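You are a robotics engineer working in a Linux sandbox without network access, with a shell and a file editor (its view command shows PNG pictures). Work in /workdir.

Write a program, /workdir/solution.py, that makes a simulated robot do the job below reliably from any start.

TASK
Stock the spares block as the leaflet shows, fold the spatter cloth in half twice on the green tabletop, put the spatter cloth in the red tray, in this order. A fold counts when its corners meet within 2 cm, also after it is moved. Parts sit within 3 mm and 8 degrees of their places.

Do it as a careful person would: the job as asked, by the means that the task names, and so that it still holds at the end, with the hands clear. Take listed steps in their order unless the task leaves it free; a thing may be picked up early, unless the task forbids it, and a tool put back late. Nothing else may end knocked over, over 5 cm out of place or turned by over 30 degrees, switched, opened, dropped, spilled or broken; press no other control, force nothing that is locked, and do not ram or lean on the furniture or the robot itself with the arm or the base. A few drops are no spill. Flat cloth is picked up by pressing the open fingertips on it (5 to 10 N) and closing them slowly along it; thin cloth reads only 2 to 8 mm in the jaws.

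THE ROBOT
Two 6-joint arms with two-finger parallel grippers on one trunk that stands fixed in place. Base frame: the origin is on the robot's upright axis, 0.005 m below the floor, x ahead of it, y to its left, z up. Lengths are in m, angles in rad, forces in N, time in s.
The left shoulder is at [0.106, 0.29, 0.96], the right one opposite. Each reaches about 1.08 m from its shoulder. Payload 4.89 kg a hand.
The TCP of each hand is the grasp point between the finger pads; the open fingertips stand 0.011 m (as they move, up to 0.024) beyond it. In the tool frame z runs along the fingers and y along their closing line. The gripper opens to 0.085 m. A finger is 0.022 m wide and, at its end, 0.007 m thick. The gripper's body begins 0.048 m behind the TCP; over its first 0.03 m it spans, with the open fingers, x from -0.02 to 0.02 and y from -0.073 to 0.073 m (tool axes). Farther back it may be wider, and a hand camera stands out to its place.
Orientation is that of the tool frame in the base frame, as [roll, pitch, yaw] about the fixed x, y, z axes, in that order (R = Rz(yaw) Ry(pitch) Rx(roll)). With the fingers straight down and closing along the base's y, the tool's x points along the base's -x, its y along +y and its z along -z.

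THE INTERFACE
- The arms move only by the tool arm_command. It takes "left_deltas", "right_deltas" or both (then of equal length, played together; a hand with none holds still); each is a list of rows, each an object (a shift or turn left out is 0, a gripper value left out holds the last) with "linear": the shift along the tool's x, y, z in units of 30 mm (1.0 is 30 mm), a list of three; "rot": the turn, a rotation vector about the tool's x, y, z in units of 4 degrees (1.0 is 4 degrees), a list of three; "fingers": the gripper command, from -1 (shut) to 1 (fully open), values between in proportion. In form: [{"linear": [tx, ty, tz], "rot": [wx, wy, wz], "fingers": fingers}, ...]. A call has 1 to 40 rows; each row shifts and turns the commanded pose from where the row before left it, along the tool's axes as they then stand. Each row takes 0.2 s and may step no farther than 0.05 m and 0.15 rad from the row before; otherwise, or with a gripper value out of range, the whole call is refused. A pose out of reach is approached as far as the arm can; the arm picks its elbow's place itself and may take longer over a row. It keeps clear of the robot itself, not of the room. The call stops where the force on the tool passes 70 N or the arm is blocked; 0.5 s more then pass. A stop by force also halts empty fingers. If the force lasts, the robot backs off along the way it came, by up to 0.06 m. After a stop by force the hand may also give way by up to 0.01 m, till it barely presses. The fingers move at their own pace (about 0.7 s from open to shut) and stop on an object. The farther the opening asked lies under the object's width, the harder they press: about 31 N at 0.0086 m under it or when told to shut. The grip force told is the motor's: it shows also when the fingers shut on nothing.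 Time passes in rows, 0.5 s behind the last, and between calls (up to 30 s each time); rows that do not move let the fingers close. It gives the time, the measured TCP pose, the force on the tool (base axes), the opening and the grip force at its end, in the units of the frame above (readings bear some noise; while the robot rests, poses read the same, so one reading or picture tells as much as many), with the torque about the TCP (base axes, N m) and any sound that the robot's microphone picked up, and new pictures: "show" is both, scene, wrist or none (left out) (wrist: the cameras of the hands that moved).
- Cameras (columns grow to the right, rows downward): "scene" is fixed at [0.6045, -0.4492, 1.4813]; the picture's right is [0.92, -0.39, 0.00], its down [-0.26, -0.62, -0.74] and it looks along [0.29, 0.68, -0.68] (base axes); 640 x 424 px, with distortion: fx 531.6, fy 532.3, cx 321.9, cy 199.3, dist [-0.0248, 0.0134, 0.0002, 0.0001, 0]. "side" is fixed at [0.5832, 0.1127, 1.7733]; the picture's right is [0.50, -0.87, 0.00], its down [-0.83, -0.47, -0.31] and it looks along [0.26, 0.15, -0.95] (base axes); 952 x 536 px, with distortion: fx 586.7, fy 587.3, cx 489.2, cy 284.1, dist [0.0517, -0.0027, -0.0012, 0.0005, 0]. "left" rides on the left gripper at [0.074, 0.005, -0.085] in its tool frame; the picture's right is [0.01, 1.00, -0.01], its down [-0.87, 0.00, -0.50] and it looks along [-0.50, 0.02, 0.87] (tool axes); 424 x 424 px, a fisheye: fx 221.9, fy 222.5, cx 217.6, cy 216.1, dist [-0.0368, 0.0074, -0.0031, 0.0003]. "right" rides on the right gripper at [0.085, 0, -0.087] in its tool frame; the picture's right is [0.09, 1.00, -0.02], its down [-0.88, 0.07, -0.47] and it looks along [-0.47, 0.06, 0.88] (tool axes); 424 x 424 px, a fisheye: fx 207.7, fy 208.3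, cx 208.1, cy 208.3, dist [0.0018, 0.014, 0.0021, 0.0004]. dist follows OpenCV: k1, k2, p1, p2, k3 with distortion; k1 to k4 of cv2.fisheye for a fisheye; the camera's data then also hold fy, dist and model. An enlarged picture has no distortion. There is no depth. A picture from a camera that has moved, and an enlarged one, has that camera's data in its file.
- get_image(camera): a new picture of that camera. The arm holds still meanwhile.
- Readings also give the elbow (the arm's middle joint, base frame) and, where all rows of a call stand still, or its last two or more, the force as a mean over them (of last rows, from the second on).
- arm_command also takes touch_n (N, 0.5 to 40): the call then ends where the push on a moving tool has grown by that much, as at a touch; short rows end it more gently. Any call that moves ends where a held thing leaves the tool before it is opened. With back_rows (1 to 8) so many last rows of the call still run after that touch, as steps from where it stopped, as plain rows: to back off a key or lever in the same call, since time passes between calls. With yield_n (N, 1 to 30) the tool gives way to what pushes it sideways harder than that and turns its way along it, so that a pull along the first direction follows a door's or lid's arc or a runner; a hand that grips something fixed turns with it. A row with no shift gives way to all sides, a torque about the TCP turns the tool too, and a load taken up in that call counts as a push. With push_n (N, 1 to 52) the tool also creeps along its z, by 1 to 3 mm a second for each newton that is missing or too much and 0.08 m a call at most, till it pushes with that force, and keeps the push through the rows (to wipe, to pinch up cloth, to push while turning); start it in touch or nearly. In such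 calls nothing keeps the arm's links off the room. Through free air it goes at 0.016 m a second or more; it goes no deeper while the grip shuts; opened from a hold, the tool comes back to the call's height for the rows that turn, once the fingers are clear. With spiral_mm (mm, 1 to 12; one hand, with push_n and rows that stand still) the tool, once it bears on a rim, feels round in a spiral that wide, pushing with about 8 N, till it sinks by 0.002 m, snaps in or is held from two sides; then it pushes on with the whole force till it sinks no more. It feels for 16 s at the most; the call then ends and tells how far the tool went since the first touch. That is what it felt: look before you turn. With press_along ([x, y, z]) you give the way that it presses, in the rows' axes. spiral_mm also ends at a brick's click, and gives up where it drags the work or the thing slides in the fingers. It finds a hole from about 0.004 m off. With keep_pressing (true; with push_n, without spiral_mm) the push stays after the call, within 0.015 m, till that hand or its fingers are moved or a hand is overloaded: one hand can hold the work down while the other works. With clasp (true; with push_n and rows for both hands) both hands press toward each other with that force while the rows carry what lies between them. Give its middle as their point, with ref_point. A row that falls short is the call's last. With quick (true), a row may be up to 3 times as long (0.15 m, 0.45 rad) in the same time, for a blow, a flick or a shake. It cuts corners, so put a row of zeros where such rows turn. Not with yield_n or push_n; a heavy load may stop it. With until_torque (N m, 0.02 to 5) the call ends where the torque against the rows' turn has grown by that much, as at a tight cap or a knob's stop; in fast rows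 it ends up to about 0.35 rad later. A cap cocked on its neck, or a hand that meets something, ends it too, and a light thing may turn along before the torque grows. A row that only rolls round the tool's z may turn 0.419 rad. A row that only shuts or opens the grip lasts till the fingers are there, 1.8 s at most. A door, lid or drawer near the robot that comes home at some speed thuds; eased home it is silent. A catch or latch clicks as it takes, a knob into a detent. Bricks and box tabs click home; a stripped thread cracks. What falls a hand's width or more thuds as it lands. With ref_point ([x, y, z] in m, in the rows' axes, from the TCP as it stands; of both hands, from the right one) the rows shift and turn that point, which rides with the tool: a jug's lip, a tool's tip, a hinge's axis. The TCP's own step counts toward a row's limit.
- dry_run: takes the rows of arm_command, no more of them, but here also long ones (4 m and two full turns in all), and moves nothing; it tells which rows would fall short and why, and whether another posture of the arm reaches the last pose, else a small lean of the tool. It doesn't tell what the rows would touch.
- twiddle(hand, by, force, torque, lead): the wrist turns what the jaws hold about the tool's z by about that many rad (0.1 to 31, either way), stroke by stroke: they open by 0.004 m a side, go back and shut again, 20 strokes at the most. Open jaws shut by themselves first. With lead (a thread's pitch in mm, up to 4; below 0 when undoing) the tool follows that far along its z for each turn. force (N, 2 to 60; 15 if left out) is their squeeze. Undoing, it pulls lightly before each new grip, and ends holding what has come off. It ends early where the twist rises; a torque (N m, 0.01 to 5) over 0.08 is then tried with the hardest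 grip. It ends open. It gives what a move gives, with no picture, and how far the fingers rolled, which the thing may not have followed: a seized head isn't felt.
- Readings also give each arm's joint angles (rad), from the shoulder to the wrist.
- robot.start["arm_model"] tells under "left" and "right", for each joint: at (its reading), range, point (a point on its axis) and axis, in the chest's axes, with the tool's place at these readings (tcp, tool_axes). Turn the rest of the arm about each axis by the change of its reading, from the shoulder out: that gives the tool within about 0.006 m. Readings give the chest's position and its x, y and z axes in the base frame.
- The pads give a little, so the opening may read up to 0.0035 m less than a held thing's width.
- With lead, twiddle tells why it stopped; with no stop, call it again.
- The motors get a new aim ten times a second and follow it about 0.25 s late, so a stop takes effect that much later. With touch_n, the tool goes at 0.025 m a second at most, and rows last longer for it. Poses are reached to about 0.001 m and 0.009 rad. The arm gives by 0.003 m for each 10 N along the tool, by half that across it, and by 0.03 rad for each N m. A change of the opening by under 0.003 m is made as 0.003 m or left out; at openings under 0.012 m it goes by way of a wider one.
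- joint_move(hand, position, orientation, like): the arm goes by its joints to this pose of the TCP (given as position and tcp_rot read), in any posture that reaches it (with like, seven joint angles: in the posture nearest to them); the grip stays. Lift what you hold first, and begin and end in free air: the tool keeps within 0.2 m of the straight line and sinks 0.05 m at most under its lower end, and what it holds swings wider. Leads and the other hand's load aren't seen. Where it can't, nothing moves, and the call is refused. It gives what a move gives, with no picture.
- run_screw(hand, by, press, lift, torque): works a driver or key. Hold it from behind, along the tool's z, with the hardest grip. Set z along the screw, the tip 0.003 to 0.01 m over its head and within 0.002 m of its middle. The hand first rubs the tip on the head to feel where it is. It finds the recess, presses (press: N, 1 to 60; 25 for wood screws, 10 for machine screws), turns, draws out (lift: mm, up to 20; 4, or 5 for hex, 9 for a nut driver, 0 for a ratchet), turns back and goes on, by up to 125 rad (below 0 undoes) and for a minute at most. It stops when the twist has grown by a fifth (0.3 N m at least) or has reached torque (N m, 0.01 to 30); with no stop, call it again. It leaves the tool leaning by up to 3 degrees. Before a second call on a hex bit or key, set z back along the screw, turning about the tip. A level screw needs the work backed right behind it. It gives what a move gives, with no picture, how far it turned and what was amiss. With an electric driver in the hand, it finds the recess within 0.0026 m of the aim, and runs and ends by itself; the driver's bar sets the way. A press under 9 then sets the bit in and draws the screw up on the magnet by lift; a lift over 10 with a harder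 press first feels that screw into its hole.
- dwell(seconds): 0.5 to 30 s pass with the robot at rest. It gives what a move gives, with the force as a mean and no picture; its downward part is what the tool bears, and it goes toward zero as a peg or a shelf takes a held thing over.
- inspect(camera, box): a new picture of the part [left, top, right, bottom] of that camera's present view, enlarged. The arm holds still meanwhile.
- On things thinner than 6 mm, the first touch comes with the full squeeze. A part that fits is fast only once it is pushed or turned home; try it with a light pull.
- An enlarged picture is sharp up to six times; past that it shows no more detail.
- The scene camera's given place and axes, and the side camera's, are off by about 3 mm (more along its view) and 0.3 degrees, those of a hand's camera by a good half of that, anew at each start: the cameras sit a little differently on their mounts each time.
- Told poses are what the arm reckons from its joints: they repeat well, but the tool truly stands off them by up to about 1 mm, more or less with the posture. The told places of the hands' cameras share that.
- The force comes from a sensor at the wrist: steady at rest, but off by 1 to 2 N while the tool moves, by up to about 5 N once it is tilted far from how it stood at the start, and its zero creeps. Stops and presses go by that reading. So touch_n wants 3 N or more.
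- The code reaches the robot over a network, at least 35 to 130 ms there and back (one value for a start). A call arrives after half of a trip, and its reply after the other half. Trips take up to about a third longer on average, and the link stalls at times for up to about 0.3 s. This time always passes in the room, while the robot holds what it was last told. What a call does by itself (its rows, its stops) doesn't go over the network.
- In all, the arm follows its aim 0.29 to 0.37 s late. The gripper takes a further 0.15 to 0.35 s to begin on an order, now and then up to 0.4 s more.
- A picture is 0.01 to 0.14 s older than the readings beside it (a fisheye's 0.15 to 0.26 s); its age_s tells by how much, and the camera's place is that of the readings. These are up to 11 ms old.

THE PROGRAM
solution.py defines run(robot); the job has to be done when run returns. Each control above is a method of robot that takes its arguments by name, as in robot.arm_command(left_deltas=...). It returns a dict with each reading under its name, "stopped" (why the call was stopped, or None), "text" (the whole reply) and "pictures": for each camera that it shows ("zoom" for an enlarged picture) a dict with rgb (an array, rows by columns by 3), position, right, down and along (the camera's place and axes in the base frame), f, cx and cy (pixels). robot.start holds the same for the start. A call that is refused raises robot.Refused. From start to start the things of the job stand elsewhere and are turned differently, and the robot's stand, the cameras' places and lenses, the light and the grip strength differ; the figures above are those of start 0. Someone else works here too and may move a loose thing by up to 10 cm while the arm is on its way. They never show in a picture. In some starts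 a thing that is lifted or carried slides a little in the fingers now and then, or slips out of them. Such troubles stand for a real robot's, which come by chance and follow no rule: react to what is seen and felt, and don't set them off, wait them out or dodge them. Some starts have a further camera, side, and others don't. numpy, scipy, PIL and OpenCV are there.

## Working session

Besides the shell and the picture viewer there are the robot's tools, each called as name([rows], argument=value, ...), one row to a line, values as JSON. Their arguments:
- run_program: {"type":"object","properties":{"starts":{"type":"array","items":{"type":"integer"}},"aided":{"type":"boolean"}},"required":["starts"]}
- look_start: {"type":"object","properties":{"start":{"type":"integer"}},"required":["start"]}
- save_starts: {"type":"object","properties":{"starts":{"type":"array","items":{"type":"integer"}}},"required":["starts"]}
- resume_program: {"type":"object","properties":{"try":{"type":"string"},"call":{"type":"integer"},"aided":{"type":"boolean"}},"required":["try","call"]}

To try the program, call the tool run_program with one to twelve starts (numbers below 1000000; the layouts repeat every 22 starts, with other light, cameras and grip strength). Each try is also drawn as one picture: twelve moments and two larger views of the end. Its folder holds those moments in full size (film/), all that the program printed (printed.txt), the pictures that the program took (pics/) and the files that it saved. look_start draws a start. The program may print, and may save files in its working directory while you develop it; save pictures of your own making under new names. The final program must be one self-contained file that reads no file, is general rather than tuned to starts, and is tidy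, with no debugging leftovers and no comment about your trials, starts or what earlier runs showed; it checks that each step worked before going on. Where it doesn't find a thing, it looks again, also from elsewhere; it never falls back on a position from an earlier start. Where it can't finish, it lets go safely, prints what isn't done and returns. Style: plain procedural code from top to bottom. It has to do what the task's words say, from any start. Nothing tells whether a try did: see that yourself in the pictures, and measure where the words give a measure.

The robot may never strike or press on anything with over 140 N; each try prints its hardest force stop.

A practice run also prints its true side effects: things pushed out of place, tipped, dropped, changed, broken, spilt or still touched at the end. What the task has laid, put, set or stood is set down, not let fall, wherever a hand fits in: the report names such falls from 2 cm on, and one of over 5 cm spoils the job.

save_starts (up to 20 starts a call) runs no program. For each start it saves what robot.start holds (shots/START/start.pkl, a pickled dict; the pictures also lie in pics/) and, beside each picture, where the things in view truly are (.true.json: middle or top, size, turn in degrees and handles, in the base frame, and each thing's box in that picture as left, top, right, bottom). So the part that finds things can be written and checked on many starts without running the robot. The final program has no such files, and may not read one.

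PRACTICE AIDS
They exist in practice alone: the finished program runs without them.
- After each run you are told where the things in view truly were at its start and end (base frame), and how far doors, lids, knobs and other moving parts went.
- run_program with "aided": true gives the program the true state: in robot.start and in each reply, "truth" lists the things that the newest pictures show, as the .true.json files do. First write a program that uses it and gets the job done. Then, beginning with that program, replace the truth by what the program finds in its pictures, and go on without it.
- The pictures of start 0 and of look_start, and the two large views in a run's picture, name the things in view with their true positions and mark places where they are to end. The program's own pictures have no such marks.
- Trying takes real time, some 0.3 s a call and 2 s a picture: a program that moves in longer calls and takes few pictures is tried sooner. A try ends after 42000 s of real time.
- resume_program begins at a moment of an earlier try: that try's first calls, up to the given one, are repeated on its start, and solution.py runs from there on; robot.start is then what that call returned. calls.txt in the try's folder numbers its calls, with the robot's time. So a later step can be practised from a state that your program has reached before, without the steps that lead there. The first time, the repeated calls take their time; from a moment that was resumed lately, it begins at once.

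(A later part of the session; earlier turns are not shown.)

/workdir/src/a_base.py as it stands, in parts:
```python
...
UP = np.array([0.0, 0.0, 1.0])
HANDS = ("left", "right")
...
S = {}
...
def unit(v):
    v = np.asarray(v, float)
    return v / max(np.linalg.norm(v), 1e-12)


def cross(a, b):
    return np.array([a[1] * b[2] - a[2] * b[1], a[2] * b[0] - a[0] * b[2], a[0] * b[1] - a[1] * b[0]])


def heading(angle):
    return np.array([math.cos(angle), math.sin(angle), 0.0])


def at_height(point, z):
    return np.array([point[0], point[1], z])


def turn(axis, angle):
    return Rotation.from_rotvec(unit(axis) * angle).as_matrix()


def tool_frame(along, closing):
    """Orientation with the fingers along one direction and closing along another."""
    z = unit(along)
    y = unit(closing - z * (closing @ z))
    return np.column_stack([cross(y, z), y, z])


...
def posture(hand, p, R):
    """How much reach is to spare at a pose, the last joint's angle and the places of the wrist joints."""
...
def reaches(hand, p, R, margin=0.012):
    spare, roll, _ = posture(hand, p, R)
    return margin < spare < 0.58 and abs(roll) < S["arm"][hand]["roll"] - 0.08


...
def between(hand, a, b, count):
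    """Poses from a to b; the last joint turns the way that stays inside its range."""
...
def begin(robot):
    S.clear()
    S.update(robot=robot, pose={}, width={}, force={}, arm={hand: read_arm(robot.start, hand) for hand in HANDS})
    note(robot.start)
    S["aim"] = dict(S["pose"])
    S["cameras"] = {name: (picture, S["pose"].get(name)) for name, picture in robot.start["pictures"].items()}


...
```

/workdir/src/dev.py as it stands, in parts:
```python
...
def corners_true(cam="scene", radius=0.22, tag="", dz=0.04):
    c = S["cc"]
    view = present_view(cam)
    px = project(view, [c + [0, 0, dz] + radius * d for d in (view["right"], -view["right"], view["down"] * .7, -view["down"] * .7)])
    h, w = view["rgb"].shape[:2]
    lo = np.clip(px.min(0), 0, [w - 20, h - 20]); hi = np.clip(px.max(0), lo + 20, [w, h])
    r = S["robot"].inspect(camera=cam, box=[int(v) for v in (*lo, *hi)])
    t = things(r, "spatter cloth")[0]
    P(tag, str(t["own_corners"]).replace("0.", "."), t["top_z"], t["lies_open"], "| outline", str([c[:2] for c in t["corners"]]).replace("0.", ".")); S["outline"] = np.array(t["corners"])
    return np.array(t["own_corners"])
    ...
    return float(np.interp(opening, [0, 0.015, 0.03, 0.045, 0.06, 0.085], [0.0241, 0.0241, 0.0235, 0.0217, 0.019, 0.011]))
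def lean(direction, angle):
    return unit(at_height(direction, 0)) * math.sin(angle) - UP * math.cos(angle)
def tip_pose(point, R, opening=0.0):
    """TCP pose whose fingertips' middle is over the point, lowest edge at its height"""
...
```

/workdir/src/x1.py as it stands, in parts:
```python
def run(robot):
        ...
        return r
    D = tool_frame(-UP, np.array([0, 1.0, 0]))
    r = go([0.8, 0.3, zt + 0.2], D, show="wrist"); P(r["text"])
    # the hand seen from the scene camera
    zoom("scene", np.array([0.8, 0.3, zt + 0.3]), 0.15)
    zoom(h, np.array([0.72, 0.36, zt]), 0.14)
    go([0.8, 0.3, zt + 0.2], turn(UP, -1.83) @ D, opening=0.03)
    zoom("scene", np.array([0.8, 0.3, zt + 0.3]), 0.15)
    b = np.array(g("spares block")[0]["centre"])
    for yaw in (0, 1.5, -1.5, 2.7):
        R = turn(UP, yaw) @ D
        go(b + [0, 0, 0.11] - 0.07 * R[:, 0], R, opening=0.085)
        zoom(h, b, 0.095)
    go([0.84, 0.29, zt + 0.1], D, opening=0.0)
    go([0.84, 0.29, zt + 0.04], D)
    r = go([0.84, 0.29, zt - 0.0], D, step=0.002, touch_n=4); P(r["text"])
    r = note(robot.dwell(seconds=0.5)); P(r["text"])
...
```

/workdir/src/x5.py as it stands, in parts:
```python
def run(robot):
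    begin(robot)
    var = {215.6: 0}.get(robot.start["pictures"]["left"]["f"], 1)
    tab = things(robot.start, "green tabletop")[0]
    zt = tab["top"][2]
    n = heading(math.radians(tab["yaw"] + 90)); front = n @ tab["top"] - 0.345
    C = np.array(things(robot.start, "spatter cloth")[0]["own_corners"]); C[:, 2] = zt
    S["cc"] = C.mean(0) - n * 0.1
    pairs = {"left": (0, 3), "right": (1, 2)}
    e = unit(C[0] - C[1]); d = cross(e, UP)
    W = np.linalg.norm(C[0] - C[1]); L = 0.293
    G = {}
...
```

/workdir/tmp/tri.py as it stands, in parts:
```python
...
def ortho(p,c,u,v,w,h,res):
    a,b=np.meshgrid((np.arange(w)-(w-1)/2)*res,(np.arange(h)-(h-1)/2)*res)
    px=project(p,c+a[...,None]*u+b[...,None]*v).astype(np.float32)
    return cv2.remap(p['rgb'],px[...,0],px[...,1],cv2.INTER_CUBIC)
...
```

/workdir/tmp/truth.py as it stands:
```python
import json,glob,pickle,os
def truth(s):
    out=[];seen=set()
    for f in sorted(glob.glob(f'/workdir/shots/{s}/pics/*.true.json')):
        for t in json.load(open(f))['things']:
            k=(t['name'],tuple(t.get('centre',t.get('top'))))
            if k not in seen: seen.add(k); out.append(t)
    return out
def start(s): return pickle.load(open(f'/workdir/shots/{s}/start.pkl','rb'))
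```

```bash
cd /workdir
cd tmp && cat > lay.py <<'E'
from truth import *
import numpy as np, cv2, math
sh={'L':np.array([.06,.42]),'R':np.array([.06,-.42])}
ims=[]
for s in range(22):
    T=truth(s)
    line=f'{s:2d} '
    tab=[t for t in T if t['name']=='green tabletop'][0]
    n=np.array([math.cos(math.radians(tab['yaw']+90)),math.sin(math.radians(tab['yaw']+90))]); fr=n@tab['top'][:2]-.345
    for nm in ('spares block','gas nozzle','contact tip','spatter cloth','red tray'):
        P=np.array([t.get('centre',t.get('top'))[:2] for t in T if t['name']==nm])
        line+=nm.split()[1][:3]+f'{len(P)} '+' '.join(f'{k}{np.linalg.norm(P-v,axis=1).max():.2f}' for k,v in sh.items())+f' e{(P@n-fr).min():.2f} | '
    print(line.replace('0.','.'))
    im=np.full((330,440,3),255,np.uint8)
    f=lambda p:(int(220-p[1]*220),int(330-p[0]*220))
    for t in sorted(T,key=lambda t:t['name']!='green tabletop'):
        col={'green tabletop':(150,220,150),'red tray':(0,0,220),'spares block':(60,60,60),'gas nozzle':(0,60,140),'contact tip':(200,0,200),'spatter cloth':(0,160,255)}.get(t['name'],(220,120,60))
        if 'corners' in t: pts=t['corners']
        elif 'size' in t:
            c=np.array(t.get('centre',t.get('top'))[:2]); a=math.radians(t.get('yaw',0)); u=np.array([math.cos(a),math.sin(a)]); v=np.array([-u[1],u[0]])
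            sx,sy=t['size'][:2]
            if t.get('tilt',0)>45: sy=t['size'][2]
            pts=[c+u*i*sx/2+v*j*sy/2 for i,j in((-1,-1),(1,-1),(1,1),(-1,1))]
        else: continue
        cv2.fillPoly(im,[np.array([f(p) for p in pts])],col)
    for v in sh.values(): cv2.circle(im,f(v),3,(0,0,0),-1); cv2.circle(im,f(v),int(.927*220),(0,0,0),1)
    cv2.putText(im,str(s),(5,20),0,.6,(0,0,0),2); ims.append(im)
ims+=[ims[0]*0]*2
cv2.imwrite('m.png',np.vstack([np.hstack(ims[i:i+4]) for i in range(0,24,4)]))
E
python3 lay.py
```

```text
 0 blo1 L.72 R1.11 e.14 | noz4 L.64 R1.06 e.03 | tip4 L.86 R1.06 e.07 | clo1 L.81 R.89 e.18 | tra1 L.92 R1.21 e.34 | 
 1 blo1 L.92 R1.01 e.07 | noz4 L.97 R.94 e.03 | tip4 L.97 R.85 e.08 | clo1 L1.05 R.71 e.24 | tra1 L1.15 R.99 e.35 | 
 2 blo1 L.94 R.83 e.12 | noz4 L.88 R.87 e.03 | tip4 L1.00 R.73 e.06 | clo1 L1.06 R.64 e.20 | tra1 L1.14 R.92 e.32 | 
 3 blo1 L.75 R1.09 e.14 | noz4 L.69 R1.13 e.02 | tip4 L.88 R1.05 e.05 | clo1 L.91 R.94 e.25 | tra1 L.94 R1.19 e.33 | 
 4 blo1 L.74 R1.11 e.16 | noz4 L.68 R1.12 e.03 | tip4 L.78 R1.02 e.05 | clo1 L.88 R.91 e.24 | tra1 L.94 R1.17 e.36 | 
 5 blo1 L.97 R.79 e.12 | noz4 L.90 R.79 e.02 | tip4 L1.02 R.70 e.05 | clo1 L1.13 R.64 e.24 | tra1 L1.18 R.89 e.33 | 
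 6 blo1 L.67 R1.16 e.14 | noz4 L.83 R1.30 e.03 | tip4 L.70 R1.05 e.06 | clo1 L.78 R.94 e.19 | tra1 L.86 R1.21 e.33 | 
 7 blo1 L.67 R1.14 e.12 | noz4 L.83 R1.31 e.03 | tip4 L.72 R1.09 e.04 | clo1 L.85 R1.00 e.25 | tra1 L.87 R1.22 e.32 | 
 8 blo1 L.79 R1.21 e.14 | noz4 L.79 R1.29 e.02 | tip4 L.81 R1.12 e.07 | clo1 L.93 R1.06 e.24 | tra1 L.96 R1.30 e.32 | 
 9 blo1 L1.03 R.87 e.16 | noz4 L.94 R.87 e.04 | tip4 L1.03 R.76 e.05 | clo1 L1.08 R.62 e.22 | tra1 L1.19 R.90 e.33 | 
10 blo1 L.99 R.87 e.14 | noz4 L.96 R.95 e.03 | tip4 L1.04 R.75 e.05 | clo1 L1.06 R.65 e.21 | tra1 L1.17 R.95 e.32 | 
11 blo1 L.71 R1.11 e.14 | noz4 L.71 R1.19 e.03 | tip4 L.75 R1.01 e.03 | clo1 L.88 R.94 e.24 | tra1 L.91 R1.20 e.34 | 
12 blo1 L1.01 R.91 e.16 | noz4 L1.02 R1.00 e.04 | tip4 L1.05 R.80 e.09 | clo1 L1.07 R.68 e.23 | tra1 L1.21 R.99 e.36 | 
13 blo1 L.67 R1.09 e.15 | noz4 L.60 R1.11 e.03 | tip4 L.78 R1.04 e.07 | clo1 L.82 R.89 e.22 | tra1 L.89 R1.22 e.36 | 
14 blo1 L1.01 R.87 e.16 | noz4 L.94 R.84 e.03 | tip4 L1.08 R.79 e.05 | clo1 L1.08 R.66 e.22 | tra1 L1.19 R.95 e.35 | 
15 blo1 L.98 R.74 e.14 | noz4 L1.02 R.87 e.03 | tip4 L.99 R.65 e.05 | clo1 L1.11 R.57 e.24 | tra1 L1.17 R.86 e.32 | 
16 blo1 L.68 R1.10 e.15 | noz4 L.66 R1.20 e.03 | tip4 L.77 R1.04 e.04 | clo1 L.85 R.96 e.27 | tra1 L.87 R1.21 e.34 | 
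17 blo1 L.74 R1.10 e.16 | noz4 L.67 R1.11 e.03 | tip4 L.75 R1.02 e.07 | clo1 L.81 R.88 e.18 | tra1 L.92 R1.20 e.34 | 
18 blo1 L.74 R1.11 e.13 | noz4 L.68 R1.16 e.03 | tip4 L.78 R1.04 e.05 | clo1 L.85 R.88 e.18 | tra1 L.95 R1.21 e.35 | 
19 blo1 L.68 R1.17 e.17 | noz4 L.59 R1.16 e.01 | tip4 L.74 R1.10 e.07 | clo1 L.80 R.98 e.22 | tra1 L.88 R1.27 e.37 | 
20 blo1 L1.01 R.88 e.15 | noz4 L1.07 R.99 e.03 | tip4 L1.01 R.78 e.08 | clo1 L1.06 R.62 e.19 | tra1 L1.20 R.95 e.34 | 
21 blo1 L.98 R.81 e.09 | noz4 L1.10 R.97 e.01 | tip4 L1.02 R.76 e.05 | clo1 L1.15 R.67 e.28 | tra1 L1.22 R.90 e.34 | 
```

View /workdir/tmp/m.png

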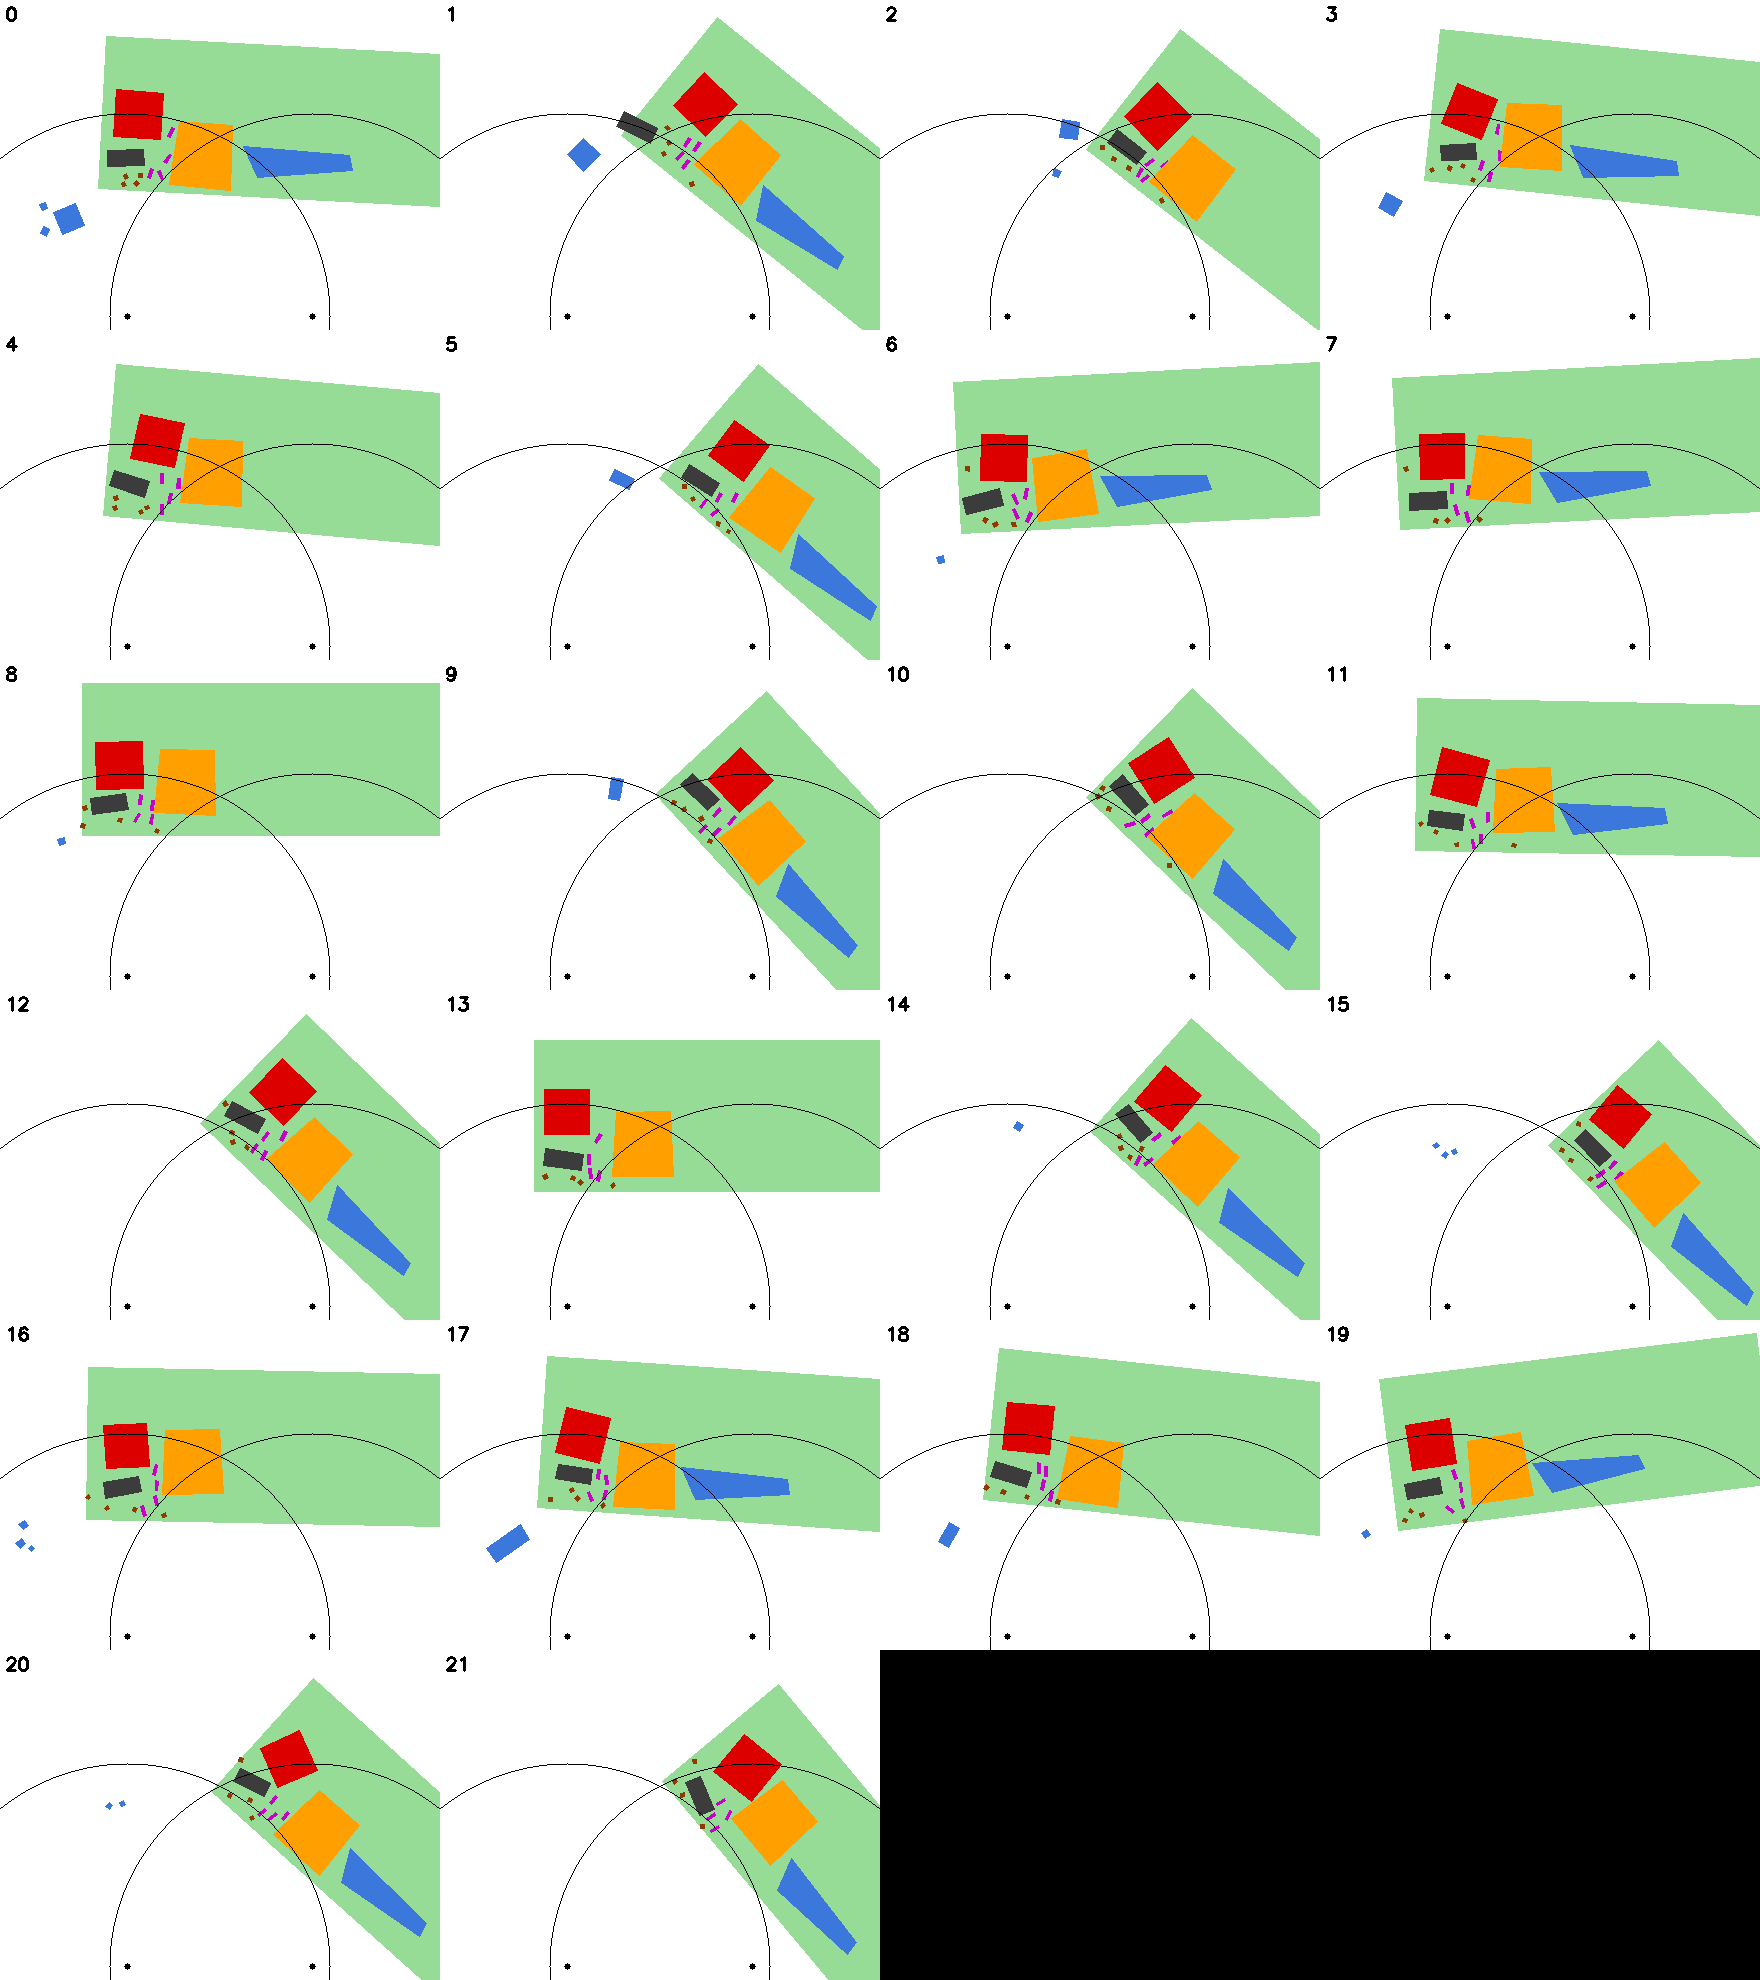

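```bash
cd /workdir/tmp && cat > lay2.py <<'E'
from truth import *
from tri import *
ims=[]
for s in (0,1,2,6,8,11,12,16,20,21,10,18):
    T=truth(s); st=start(s)
    b=[t for t in T if t['name']=='spares block'][0]; c=np.array(b['centre']); c[2]=b['foot_top_z'][0]
    p=st['pictures']['side']; p={k:(np.array(v) if isinstance(v,list) else v) for k,v in p.items()}
    im=ortho(p,c+[0,.08,0],np.array([0,-1.,0]),np.array([-1.,0,0]),350,350,0.002)[:,:,::-1].copy()
    cv2.putText(im,str(s),(5,20),0,.6,(0,255,255),2); ims.append(im)
cv2.imwrite('m.png',np.vstack([np.hstack(ims[i:i+4]) for i in range(0,12,4)]))
E
python3 lay2.py
```

```text
(no output)
```

View /workdir/tmp/m.png

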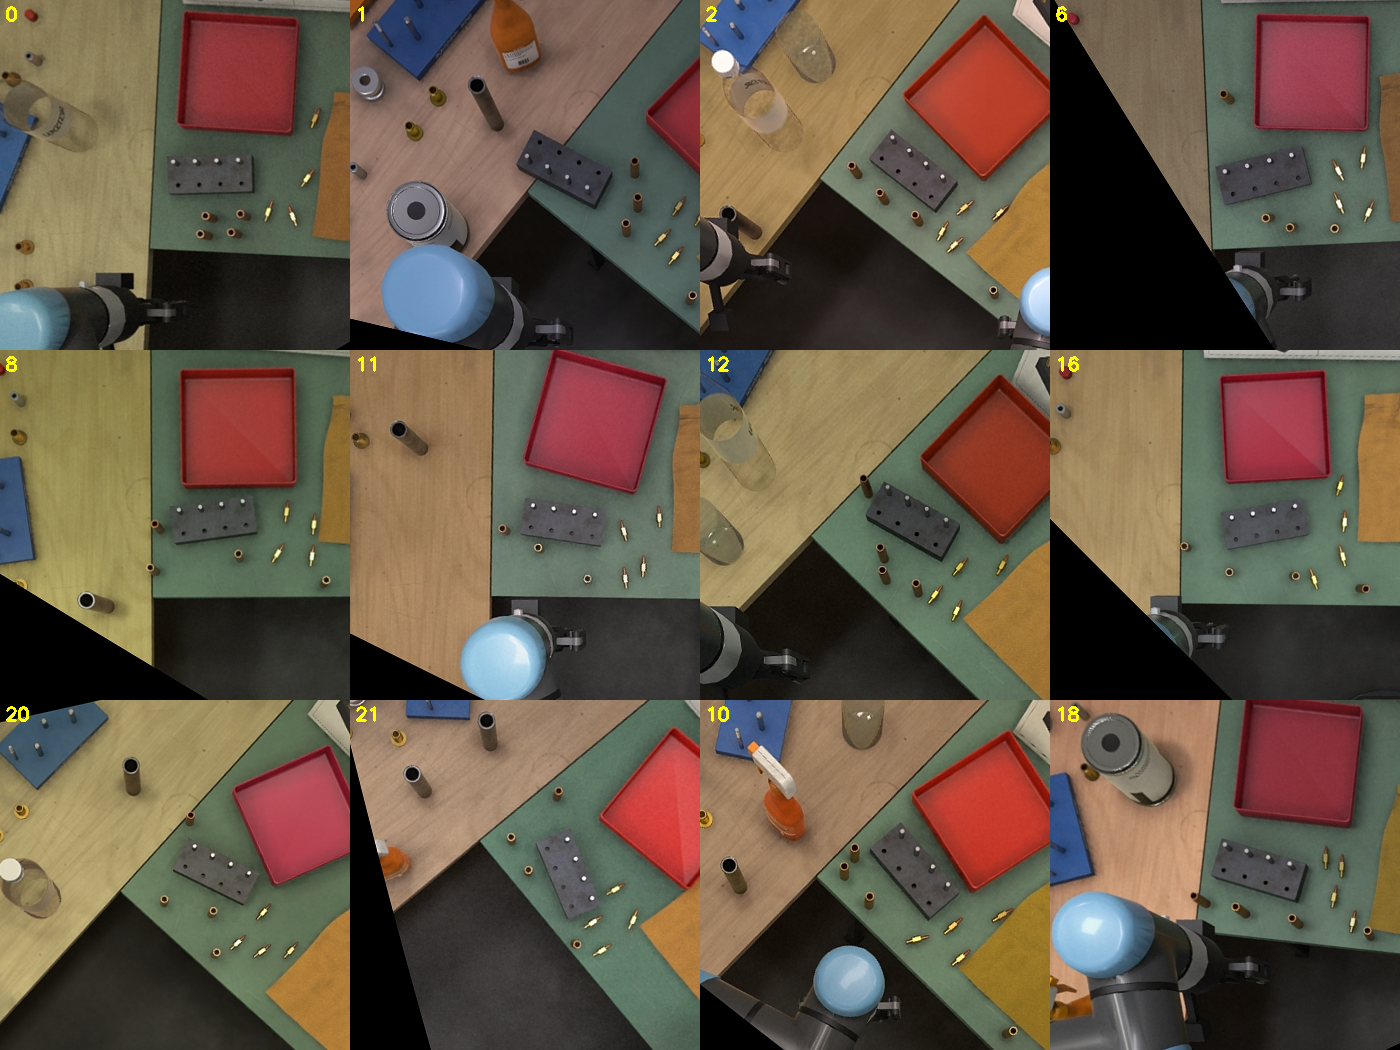

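```bash
cd /workdir && cat > src/c_plan.py <<'E'


# ---------------------------------------------------------------- planning a grip

# Outlines of the parts from the foot up as (height, radius), where they are gripped, and their radius when lying.
NOZZLE = {"name": "gas nozzle", "grip": 0.031, "rest": 0.0088, "opening": 0.032,
          "outline": np.array([(0, 0.0088), (0.038, 0.0088), (0.051, 0.0072)])}
TIP = {"name": "contact tip", "grip": 0.021, "rest": 0.0059, "opening": 0.026,
       "outline": np.array([(0, 0.0039), (0.012, 0.0039), (0.0121, 0.0068), (0.0275, 0.0068), (0.0276, 0.003),
                            (0.038, 0.003), (0.0443, 0.002)])}
# The block's proportions. All of these are multiplied by the scale that is measured on the block.
BLOCK_LENGTH, BLOCK_WIDTH, BLOCK_HEIGHT, PEG_TOP, PITCH = 0.165, 0.073, 0.02, 0.046, 0.0405
PEG_RADIUS, HOLE_RADIUS = 0.0038, 0.0044
TRAY_RIM = 0.038


def fingertip(opening):
    """How far the fingertips stand beyond the TCP."""
    return float(np.interp(opening, [0.015, 0.03, 0.045, 0.06, 0.085], [0.0241, 0.0235, 0.0217, 0.019, 0.011]))


def lean(direction, angle):
    """The direction of fingers that point down and, by the angle, the given way."""
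    return unit(at_height(direction, 0)) * math.sin(angle) - UP * math.cos(angle)


def hand_boxes(opening):
    """One half of the hand as boxes in the tool frame, from the fingertip to the camera: low and high corners."""
    gap, end = opening / 2, fingertip(opening)
    boxes = np.array([(-0.011, 0.011, gap, gap + 0.009, end - 0.012, end),
                      (-0.011, 0.011, gap, gap + 0.012, end - 0.025, end - 0.012),
                      (-0.011, 0.011, gap, gap + 0.016, end - 0.037, end - 0.025),
                      (-0.014, 0.014, gap, gap + 0.024, end - 0.044, end - 0.037),
                      (-0.0195, 0.0195, gap, gap + 0.036, end - 0.056, end - 0.044),
                      (-0.0195, 0.0195, 0.008, 0.062, -0.048, end - 0.056),
                      (-0.02, 0.02, -0.07, 0.07, -0.075, -0.048),
                      (-0.042, 0.042, -0.05, 0.05, -0.2, -0.075),
                      (-0.062, 0.0, -0.04, 0.04, -0.135, -0.085),
                      (0.04, 0.11, -0.03, 0.03, -0.12, -0.07),
                      (-0.06, 0.06, -0.06, 0.06, -0.3, -0.19)])
    return boxes[:, 0::2], boxes[:, 1::2]


def hand_points(opening):
    """Points on the hand behind its pads, in the tool frame."""
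    low, high = (corner[3:] for corner in hand_boxes(opening))
    return np.array([(x, y, z) for a, b in zip(low, high) for x in (a[0], b[0]) for y in (-b[1], b[1])
                     for z in np.linspace(a[2], b[2], 3)])


def along_part(part, height):
    return part["foot"] + part["axis"] * height * S["scale"]


def standing(part):
    return part["axis"][2] > 0.7


def on_block(u, v, height):
    """Points given along the block, across it toward the pegs, and above the table."""
    x, y, yaw = S["block"]
    offsets = np.multiply.outer(u, heading(yaw)) + np.multiply.outer(v, heading(yaw + math.pi / 2)) + height * UP
    return np.array([x, y, S["top"]]) + S["scale"] * offsets


def seats(kind, height=BLOCK_HEIGHT):
    """The four places of a kind of part."""
    return on_block((np.arange(4) - 1.5) * PITCH, np.full(4, PITCH / 2 if kind is NOZZLE else -PITCH / 2), height)


def obstacles(near, without=None):
    """Balls (x, y, z, radius) that fill the known things round a point."""
    balls = []
    for part in S["loose"] + list(S["seated"].values()):
        if part is not without:
            heights, radii = part["kind"]["outline"].T
            balls += [(*along_part(part, h), np.interp(h, heights, radii) * S["scale"])
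                      for h in np.linspace(0.004, heights[-1] - 0.004, 7)]
    u, v = np.meshgrid(np.linspace(-0.5, 0.5, 24) * BLOCK_LENGTH, np.linspace(-0.5, 0.5, 11) * BLOCK_WIDTH)
    balls += [(*p, 0.0) for p in on_block(u.ravel(), v.ravel(), BLOCK_HEIGHT)]
    balls += [(*p, PEG_RADIUS) for drop in (0.003, 0.011, 0.019) for p in seats(NOZZLE, PEG_TOP - drop)]
    corners = S["tray"]
    for a, b in zip(corners, np.roll(corners, 1, 0)):
        balls += [(*at_height(p, S["top"] + TRAY_RIM), 0.003) for p in np.linspace(a, b, 28)]
    balls = np.array(balls)
    return balls[np.linalg.norm(balls[:, :2] - near[:2], axis=1) < 0.16]


def clearance(pose, opening, balls):
    """The least distance of the hand from the balls."""
    q = (balls[:, :3] - pose[0]) @ pose[1]
    q[:, 1] = np.abs(q[:, 1])
    low, high = hand_boxes(opening)
    beyond = np.maximum(low - q[:, None], q[:, None] - high)
    distance = np.linalg.norm(np.maximum(beyond, 0), axis=2) + np.minimum(beyond.max(2), 0)
    return (distance.min(1) - balls[:, 3]).min(initial=0.05)


def pose_cost(hand, pose, opening, balls):
    """How awkward a pose is: near to things or the table, leaning, wound up, or out over the table's ends."""
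    p, R = pose
    if not (reaches(hand, p, R) and reaches(hand, p + 0.09 * UP, R, 0.004)):
        return math.inf
    body = p + hand_points(opening) @ R.T
    over_table = np.maximum(body[:, 2] - S["top"], S["front"] - 0.008 - body @ S["inward"]).min()
    if over_table < 0.003:
        return math.inf
    sideways = body @ S["leftward"]
    outside = max(0.0, sideways.max() - S["ends"][1], S["ends"][0] - sideways.min())
    gap = clearance(pose, opening, balls)
    return (3 * math.exp(-gap / 0.002) + 0.5 * math.exp(-gap / 0.008) + 1.5 * (1 + R[2, 2])
            + 0.06 * abs(posture(hand, p, R)[1]) + 100 * outside ** 2)


def grip_pose(part, closing, tilt):
    """The pose that has a part between the ends of the pads, leaning about the closing line."""
    R = tool_frame(turn(closing, tilt) @ -UP, closing)
    point = along_part(part, part["kind"]["grip"])
    if standing(part):
        return point - 0.016 * R[:, 2], R
    lowest = np.array([-0.011 * np.sign(R[2, 0]), 0, fingertip(0)])
    inside = np.array([-0.007 * R[2, 0], 0, 0.019])
    return at_height(point - R @ inside, S["top"] + 0.002 - (R @ lowest)[2]), R


def in_hand(part, pose):
    """A part's foot and axis in the tool frame."""
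    return (part["foot"] - pose[0]) @ pose[1], part["axis"] @ pose[1]


def carrying_pose(held, foot, axis, closing):
    """The pose that brings a held part to a place."""
    R = tool_frame(axis, closing) @ tool_frame(held[1], np.array([0.0, 1.0, 0.0])).T
    return foot - R @ held[0], R


def level_directions(count):
    return [heading(angle) for angle in np.arange(count) * 2 * math.pi / count]


def across(axis):
    return [sign * unit(cross(UP, axis)) for sign in (1, -1)]


def grips(hand, part, tilts):
    """The possible grips (cost, closing line, tilt) of a part, best first."""
    balls = obstacles(part["foot"], part)
    options = [(pose_cost(hand, grip_pose(part, closing, tilt), part["kind"]["opening"], balls), closing, tilt)
               for closing in (level_directions(24) if standing(part) else across(part["axis"])) for tilt in tilts]
    return sorted((option for option in options if option[0] < math.inf), key=lambda option: option[0])


def best_seating(hand, kind, held, seat):
    """The cost and the closing line of the best way to stand a held part on its seat."""
    balls = obstacles(seat)
    balls = balls[(np.linalg.norm(balls[:, :2] - seat[:2], axis=1) > 0.005) & (balls[:, 2] > seat[2] + 0.001)]
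    return min(((pose_cost(hand, carrying_pose(held, seat, UP, closing), kind["opening"] - 0.005, balls), closing)
                for closing in level_directions(24)), key=lambda option: option[0])


def seating_grip(hand, part, seat):
    """The best grip (cost, closing line, tilt) from which a part can be stood on its seat, or None."""
    tilts = (0, 0.2, 0.4, 0.6, 0.75) if standing(part) else (1.05, 1.2, 1.32, 1.42)
    options = []
    for tilt in {sign * tilt for tilt in tilts for sign in (1, -1)}:
        for cost, closing, _ in grips(hand, part, [tilt])[:1 if standing(part) else 2]:
            held = in_hand(part, grip_pose(part, closing, tilt))
            if held[1][2] < 0:
                options.append((cost + best_seating(hand, part["kind"], held, seat)[0] + 4 * (1 + held[1][2]),
                                closing, tilt))
    return min((option for option in options if option[0] < math.inf), key=lambda option: option[0], default=None)


def lying_part(kind, grip_point, axis):
    centre = at_height(grip_point, S["top"] + kind["rest"] * S["scale"])
    return {"kind": kind, "foot": centre - axis * kind["grip"] * S["scale"], "axis": axis}


def staging(hand, part, seat):
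    """A grip from above, and a pose that lays the part by the table's edge with its top outward; or None."""
    kind, places = part["kind"], []
    others = [other for other in S["loose"] if other is not part]
    firsts = grips(hand, part, (0, 0.25, -0.25, 0.5, -0.5, 0.7, -0.7))[:4]
    everything, S["loose"] = S["loose"], others
    for side in seat @ S["leftward"] + np.arange(-0.3, 0.31, 0.025):
        point = S["inward"] * (S["front"] + 0.05) + S["leftward"] * side
        balls = obstacles(point)
        room = min(0.05, (np.linalg.norm(balls[:, :2] - point[:2], axis=1) - balls[:, 3]).min(initial=1),
                   -cv2.pointPolygonTest(np.float32(S["cloth"][:, :2]), tuple(point[:2]), True))
        if room > 0.02 and S["ends"][0] + 0.05 < side < S["ends"][1] - 0.05:
            for swing in (0, 0.3, -0.3):
                laid = lying_part(kind, point, turn(UP, swing) @ -S["inward"])
                places += [(cost - 40 * room + abs(side - seat @ S["leftward"]), laid)
                           for cost, closing, tilt in grips(hand, laid, (1.32, -1.32))
                           if grip_pose(laid, closing, tilt)[1][:, 2] @ laid["axis"] < 0][:1]
    options = []
    for place_cost, laid in sorted(places, key=lambda place: place[0]):
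        ways = []
        for cost, closing, tilt in firsts:
            pose = grip_pose(part, closing, tilt)
            swung = tool_frame(UP, laid["axis"]) @ tool_frame(UP, part["axis"]).T
            down = carrying_pose(in_hand(part, pose), laid["foot"], laid["axis"], swung @ closing)
            cost += place_cost + pose_cost(hand, down, kind["opening"], obstacles(laid["foot"]))
            ways.append((cost, closing, tilt, laid, swung @ closing))
        ways = [way for way in ways if way[0] < math.inf]
        if ways and seating_grip(hand, laid, seat):
            options.append(min(ways, key=lambda way: way[0]))
            if len(options) == 3:
                break
    S["loose"] = everything
    return min(options, key=lambda option: option[0], default=None)


def route_to(hand, pose, height=0.095):
    """Waypoints up, across and down to a pose, with all of the hand at least so high on the way across."""
    start = S["aim"][hand]
    body = np.vstack([hand_points(0.03), [0, 0, fingertip(0) + 0.02]])
    level = S["top"] + height - min((body @ R[2]).min() for _, R in [start] + between(hand, start, pose, 12))
    return [(at_height(p, max(p[2], level)), R) for p, R in (start, pose)] + [pose]
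E
python3 - <<'E'
import re
s=open('/workdir/src/dev.py').read()
s=s.replace('''def lean(direction, angle):
    return unit(at_height(direction, 0)) * math.sin(angle) - UP * math.cos(angle)
''','')
s+='''
def true_part(t):
    kind = NOZZLE if t["name"] == "gas nozzle" else TIP
    tl = math.radians(t["tilt"])
    axis = heading(math.radians(t["yaw"] - 90)) * math.sin(tl) + UP * math.cos(tl)
    return {"kind": kind, "axis": axis, "foot": np.array(t["centre"]) - axis * kind["outline"][-1, 0] * S["scale"] / 2}
def true_world(T):
    g = lambda n: [t for t in T if t["name"] == n]
    t = g("green tabletop")[0]
    n = heading(math.radians(t["yaw"] + 90)); e = cross(UP, n)
    S.update(top=t["top"][2], inward=n, leftward=e, front=n @ t["top"] - 0.345, ends=(e @ t["top"] - 0.862, e @ t["top"] + 0.862))
    b = g("spares block")[0]
    S.update(scale=b["size"][0] / 0.165, block=(*b["centre"][:2], math.radians(b["yaw"])), seated={})
    t = g("red tray")[0]; u = heading(math.radians(t["yaw"])) * t["size"][0] / 2; v = cross(UP, u)
    S["tray"] = np.array([t["top"] + u * i + v * j for i, j in ((-1, -1), (1, -1), (1, 1), (-1, 1))])
    S["cloth"] = np.array(g("spatter cloth")[0]["corners"])
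    seen = {}
    for t in g("gas nozzle") + g("contact tip"): seen[tuple(t["centre"])] = true_part(t)
    S["loose"] = list(seen.values())
'''
open('/workdir/src/dev.py','w').write(s)
E
cat > tmp/plantest.py <<'E'
import sys,time
from truth import *
exec(''.join(open('/workdir/src/'+f).read() for f in ('a_base.py','c_plan.py','dev.py')))
class Rb: pass
for s in map(int,sys.argv[1:]) if len(sys.argv)>1 else range(22):
    r=Rb(); r.start=start(s); begin(r); true_world(truth(s)); t0=time.time()
    pts=[p['foot'] for p in S['loose']]+list(seats(TIP)+0)
    hand=min(HANDS,key=lambda h:max(np.linalg.norm((p-S['arm'][h]['shoulder'])[:2]) for p in pts))
    out=f'{s} {hand} '
    for kind in (NOZZLE,TIP):
        order=np.argsort(-np.linalg.norm(seats(kind)-S['arm'][hand]['shoulder'],axis=1))
        for i in order:
            seat=seats(kind)[i]; L=[p for p in S['loose'] if p['kind'] is kind]
            part=min(L,key=lambda p:(grips(hand,p,(0,.3,-.3,.6,-.6))+[(99,)])[0][0])
            if kind is TIP:
                st=staging(hand,part,seat)
                if not st: out+=' NOSTAGE'; break
                out+=f' [{st[0]:.1f} {st[2]}]'
                S['loose']=[p for p in S['loose'] if p is not part]; part=st[3]
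            g=seating_grip(hand,part,seat)
            if not g: out+=' NONE'; break
            held=in_hand(part,grip_pose(part,*g[1:])); c,cl=best_seating(hand,kind,held,seat)
            out+=f' {g[0]:.1f}/{g[2]}/{posture(hand,*carrying_pose(held,seat,UP,cl))[1]:.1f}'
            S['loose']=[p for p in S['loose'] if p is not part]; S['seated'][kind['name'],i]={'kind':kind,'foot':seat,'axis':UP}
    print(out,round(time.time()-t0))
E
cd tmp && python3 plantest.py
```

```text
0 left  0.2/0/0.1 0.2/0/-1.3 0.2/0/-1.4 0.1/0/-1.4 [-0.7 0] 1.5/-1.32/2.7 [-0.6 0] 1.5/-1.32/-2.8 [-0.6 0.25] 1.5/-1.32/-2.4 [-0.2 0] 1.6/-1.32/-2.9 2
1 left  0.7/-0.2/-1.0 0.3/-0.2/-1.0 0.3/-0.2/-1.3 0.7/-0.4/-1.4 [-0.4 0] 10.1/-1.2/2.1 [-0.5 0] 9.4/-1.2/2.1 NOSTAGE 1
2 right  0.0/0/-0.3 0.1/0/-0.6 0.2/0/-0.6 0.2/0/-0.7 [0.0 0] 1.5/-1.32/-2.0 [0.4 0] 1.6/1.32/0.5 [-0.5 0] 1.6/-1.32/-2.6 [0.6 0.7] 1.5/1.32/0.2 2
3 left  0.1/0/-1.3 0.2/0/-1.5 0.2/0/-1.4 0.3/0/-1.4 [-0.6 0] 1.5/1.32/0.0 [-0.7 0] 1.6/-1.32/-2.5 [-0.5 0.25] 1.5/-1.32/-2.4 [-0.2 0] 1.6/-1.32/-2.6 2
4 left  0.2/0/-1.1 0.2/0/-0.9 0.2/0/-0.9 0.1/0/-1.0 [-0.6 0] 1.6/-1.32/-2.9 [-0.6 0] 1.6/-1.32/-2.9 [-0.7 0] 1.6/-1.32/-3.0 [-0.5 0.25] 1.5/-1.32/2.7 2
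5 right  0.1/0/-0.4 0.1/0/-0.7 0.1/0/-0.7 0.2/0/-0.7 [0.2 0] 1.5/-1.32/-2.1 [-0.2 0] 1.6/1.2/0.2 [-0.6 0] 1.6/-1.32/-2.7 [0.1 0] 1.6/1.32/-0.2 3
6 left  0.1/0/0.0 0.2/0/-1.2 0.1/0/-1.2 0.3/0/-1.1 [-0.7 0] 1.5/-1.32/2.6 [-0.7 0] 1.5/-1.32/-2.5 [-0.6 0] 1.5/-1.32/-2.4 [-0.5 0.25] 1.6/-1.32/-2.6 2
7 left  0.1/0/-0.9 0.2/0/-1.2 0.1/0/-1.3 0.2/0/-1.3 [-0.4 0] 1.5/-1.32/-2.7 [-0.4 0] 1.6/-1.32/-2.7 [-0.5 0] 1.6/-1.32/2.9 [-0.0 -0.25] 1.5/-1.32/2.6 2
8 left  0.1/0/-0.1 0.1/0/-1.3 0.4/-0.2/-1.0 0.5/0/-1.3 [-0.6 0] 1.5/-1.32/2.8 [-0.6 0] 1.6/-1.32/-2.6 [-0.6 0] 1.5/-1.32/-2.8 [-0.5 0] 1.6/-1.32/-2.8 2
9 right  0.2/-0.2/-0.1 0.1/0/-0.4 0.1/0/-0.2 0.1/0/-0.2 [-0.6 0] 1.5/-1.32/-2.1 [-0.6 0] 1.6/-1.32/-2.4 [-0.7 0] 1.6/-1.32/-2.5 [-0.4 0] 1.5/1.32/0.1 2
10 right  0.2/-0.2/-0.1 0.2/-0.2/-0.4 0.4/-0.2/-0.4 0.5/-0.2/-0.4 [-0.6 0] 1.5/-1.32/-2.1 [-0.6 0] 1.5/-1.32/-2.4 [-0.6 0] 1.5/-1.32/-2.4 [-0.4 0.25] 1.5/-1.32/-2.4 2
11 left  0.1/0/-0.8 0.1/0/-1.1 0.3/0/-1.1 0.4/0/-1.2 [-0.7 0] 1.5/-1.32/-2.8 [-0.6 0] 1.6/-1.2/2.8 [-0.5 0] 1.6/1.32/-0.1 [-0.6 0] 1.5/-1.32/2.7 2
12 right  0.8/-0.4/-0.6 0.3/-0.2/-0.9 0.3/-0.2/-0.9 6.7/-0.75/-0.7 [-0.6 0] 1.5/-1.32/-2.3 [-0.6 0] 1.6/1.32/0.2 [-0.7 0] 1.6/1.32/0.2 [-0.5 0] 1.5/1.32/-0.1 2
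13 left  0.1/0/-1.0 0.2/0/-1.1 0.2/0/-1.1 0.1/0/-1.2 [-0.4 0] 1.5/-1.32/-2.8 [-0.6 0] 1.6/-1.32/-2.8 [-0.3 -0.25] 1.6/-1.32/-2.9 [93.3 0.7] 1.5/-1.32/2.4 3
14 right  0.2/-0.2/-0.1 0.1/0/-0.4 0.1/0/-0.4 0.1/0/-0.4 [-0.6 0] 1.5/-1.32/-2.1 [-0.7 0] 1.5/-1.32/-2.4 [0.0 0.5] 1.6/1.2/0.5 [0.7 0.7] 1.5/1.32/0.1 3
15 right  0.1/0/-0.4 0.1/0/-0.7 0.1/0/-0.8 0.3/0/-0.8 [-0.6 0] 1.5/-1.32/-1.9 [-0.6 0] 1.6/-1.32/-2.5 [-0.5 0] 1.6/-1.32/-2.5 [0.8 0.5] 1.5/1.32/0.0 3
16 left  0.1/0/1.2 0.1/0/-1.4 0.2/0/-1.3 0.5/0/-1.3 [-0.7 0] 1.5/-1.32/2.4 [-0.7 0] 1.5/-1.32/-2.6 [-0.6 0] 1.6/-1.32/-2.6 [1.4 0.5] 1.5/-1.32/-2.2 2
17 left  0.1/0/-0.8 0.1/0/-1.2 0.1/0/-1.2 0.1/0/-1.3 [-0.7 0] 1.5/-1.32/-2.6 [-0.7 0] 1.6/-1.2/2.8 [-0.6 0] 1.6/-1.2/2.7 [31.6 -0.5] 1.5/-1.32/2.7 2
18 left  0.1/0/-1.1 0.1/0/-0.9 0.2/0/-0.9 0.5/-0.2/-1.0 [-0.5 0] 1.6/-1.32/-2.9 [-0.5 0] 1.6/-1.32/-2.9 [0.4 0.25] 1.6/1.32/0.2 [-0.5 0] 1.5/-1.32/2.7 2
19 left  0.1/0/-1.0 0.1/0/-0.9 0.2/0/-1.2 0.3/0/-1.2 [-0.7 0] 1.5/1.32/0.0 [-0.7 0] 1.5/-1.32/-2.6 [-0.7 0] 1.5/-1.32/-2.5 [-0.6 0] 1.6/1.32/0.1 3
20 right  0.2/-0.2/-0.6 0.3/-0.2/-0.9 0.2/0/-0.9 0.9/-0.4/-1.0 [-0.6 0] 1.5/-1.32/-2.3 [-0.6 0] 1.6/1.32/0.2 [-0.7 0] 1.6/1.32/0.2 [-0.5 0.25] 1.5/1.32/-0.2 2
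21 right  0.1/0/-0.1 0.2/-0.2/-0.2 0.2/0/-0.2 0.7/-0.4/-0.2 [-0.3 0] 1.4/-1.32/-1.8 [-0.5 0] 1.5/-1.32/-2.1 [-0.5 0] 1.5/-1.32/-2.1 [2.8 0.7] 1.5/-1.32/-2.4 2
```

```bash
cd /workdir/tmp && cat > lay2.py <<'E'
from truth import *
from tri import *
ims=[]
for s in (1,23,12,34,13,35,17,39,21,16,38,3):
    T=truth(s); st=start(s)
    b=[t for t in T if t['name']=='spares block'][0]; c=np.array(b['centre']); c[2]=b['foot_top_z'][0]+0.006
    p=st['pictures']['side']; p={k:(np.array(v) if isinstance(v,list) else v) for k,v in p.items()}
    im=ortho(p,c+[0,-.04,0],np.array([0,-1.,0]),np.array([-1.,0,0]),350,350,0.001)[:,:,::-1].copy()
    cv2.putText(im,str(s),(5,20),0,.6,(0,255,255),2); ims.append(im)
    if s in (1,23,13,35,17,39): print(s,b['centre'],b['size'],b['yaw'],[(t['centre'][:2],t['yaw']) for t in T if t['name']=='contact tip'])
cv2.imwrite('m.png',np.vstack([np.hstack(ims[i:i+4]) for i in range(0,12,4)]))
E
python3 lay2.py
```

```text
1 [0.92, 0.103, 0.768] [0.172, 0.076, 0.048] 63.0 [([0.79, -0.091], 45.0), ([0.754, -0.117], 52.0), ([0.852, -0.124], 57.0), ([0.832, -0.168], 55.0)]
23 [0.92, 0.102, 0.768] [0.172, 0.076, 0.048] 63.0 [([0.79, -0.091], 45.0), ([0.754, -0.118], 52.0), ([0.852, -0.124], 57.0), ([0.832, -0.169], 55.0)]
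13 [0.728, 0.439, 0.768] [0.173, 0.076, 0.048] -98.0 [([0.666, 0.316], 98.0), ([0.655, 0.278], 80.0), ([0.731, 0.322], 87.0), ([0.825, 0.28], 57.0)]
35 [0.728, 0.44, 0.768] [0.173, 0.076, 0.048] -98.0 [([0.666, 0.316], 98.0), ([0.655, 0.279], 80.0), ([0.731, 0.322], 87.0), ([0.825, 0.28], 57.0)]
17 [0.799, 0.39, 0.761] [0.158, 0.069, 0.044] -99.0 [([0.697, 0.318], 111.0), ([0.705, 0.25], 76.0), ([0.798, 0.281], 85.0), ([0.773, 0.243], 99.0)]
39 [0.799, 0.39, 0.761] [0.158, 0.069, 0.044] -99.0 [([0.697, 0.318], 111.0), ([0.705, 0.249], 76.0), ([0.798, 0.281], 85.0), ([0.773, 0.243], 99.0)]
```

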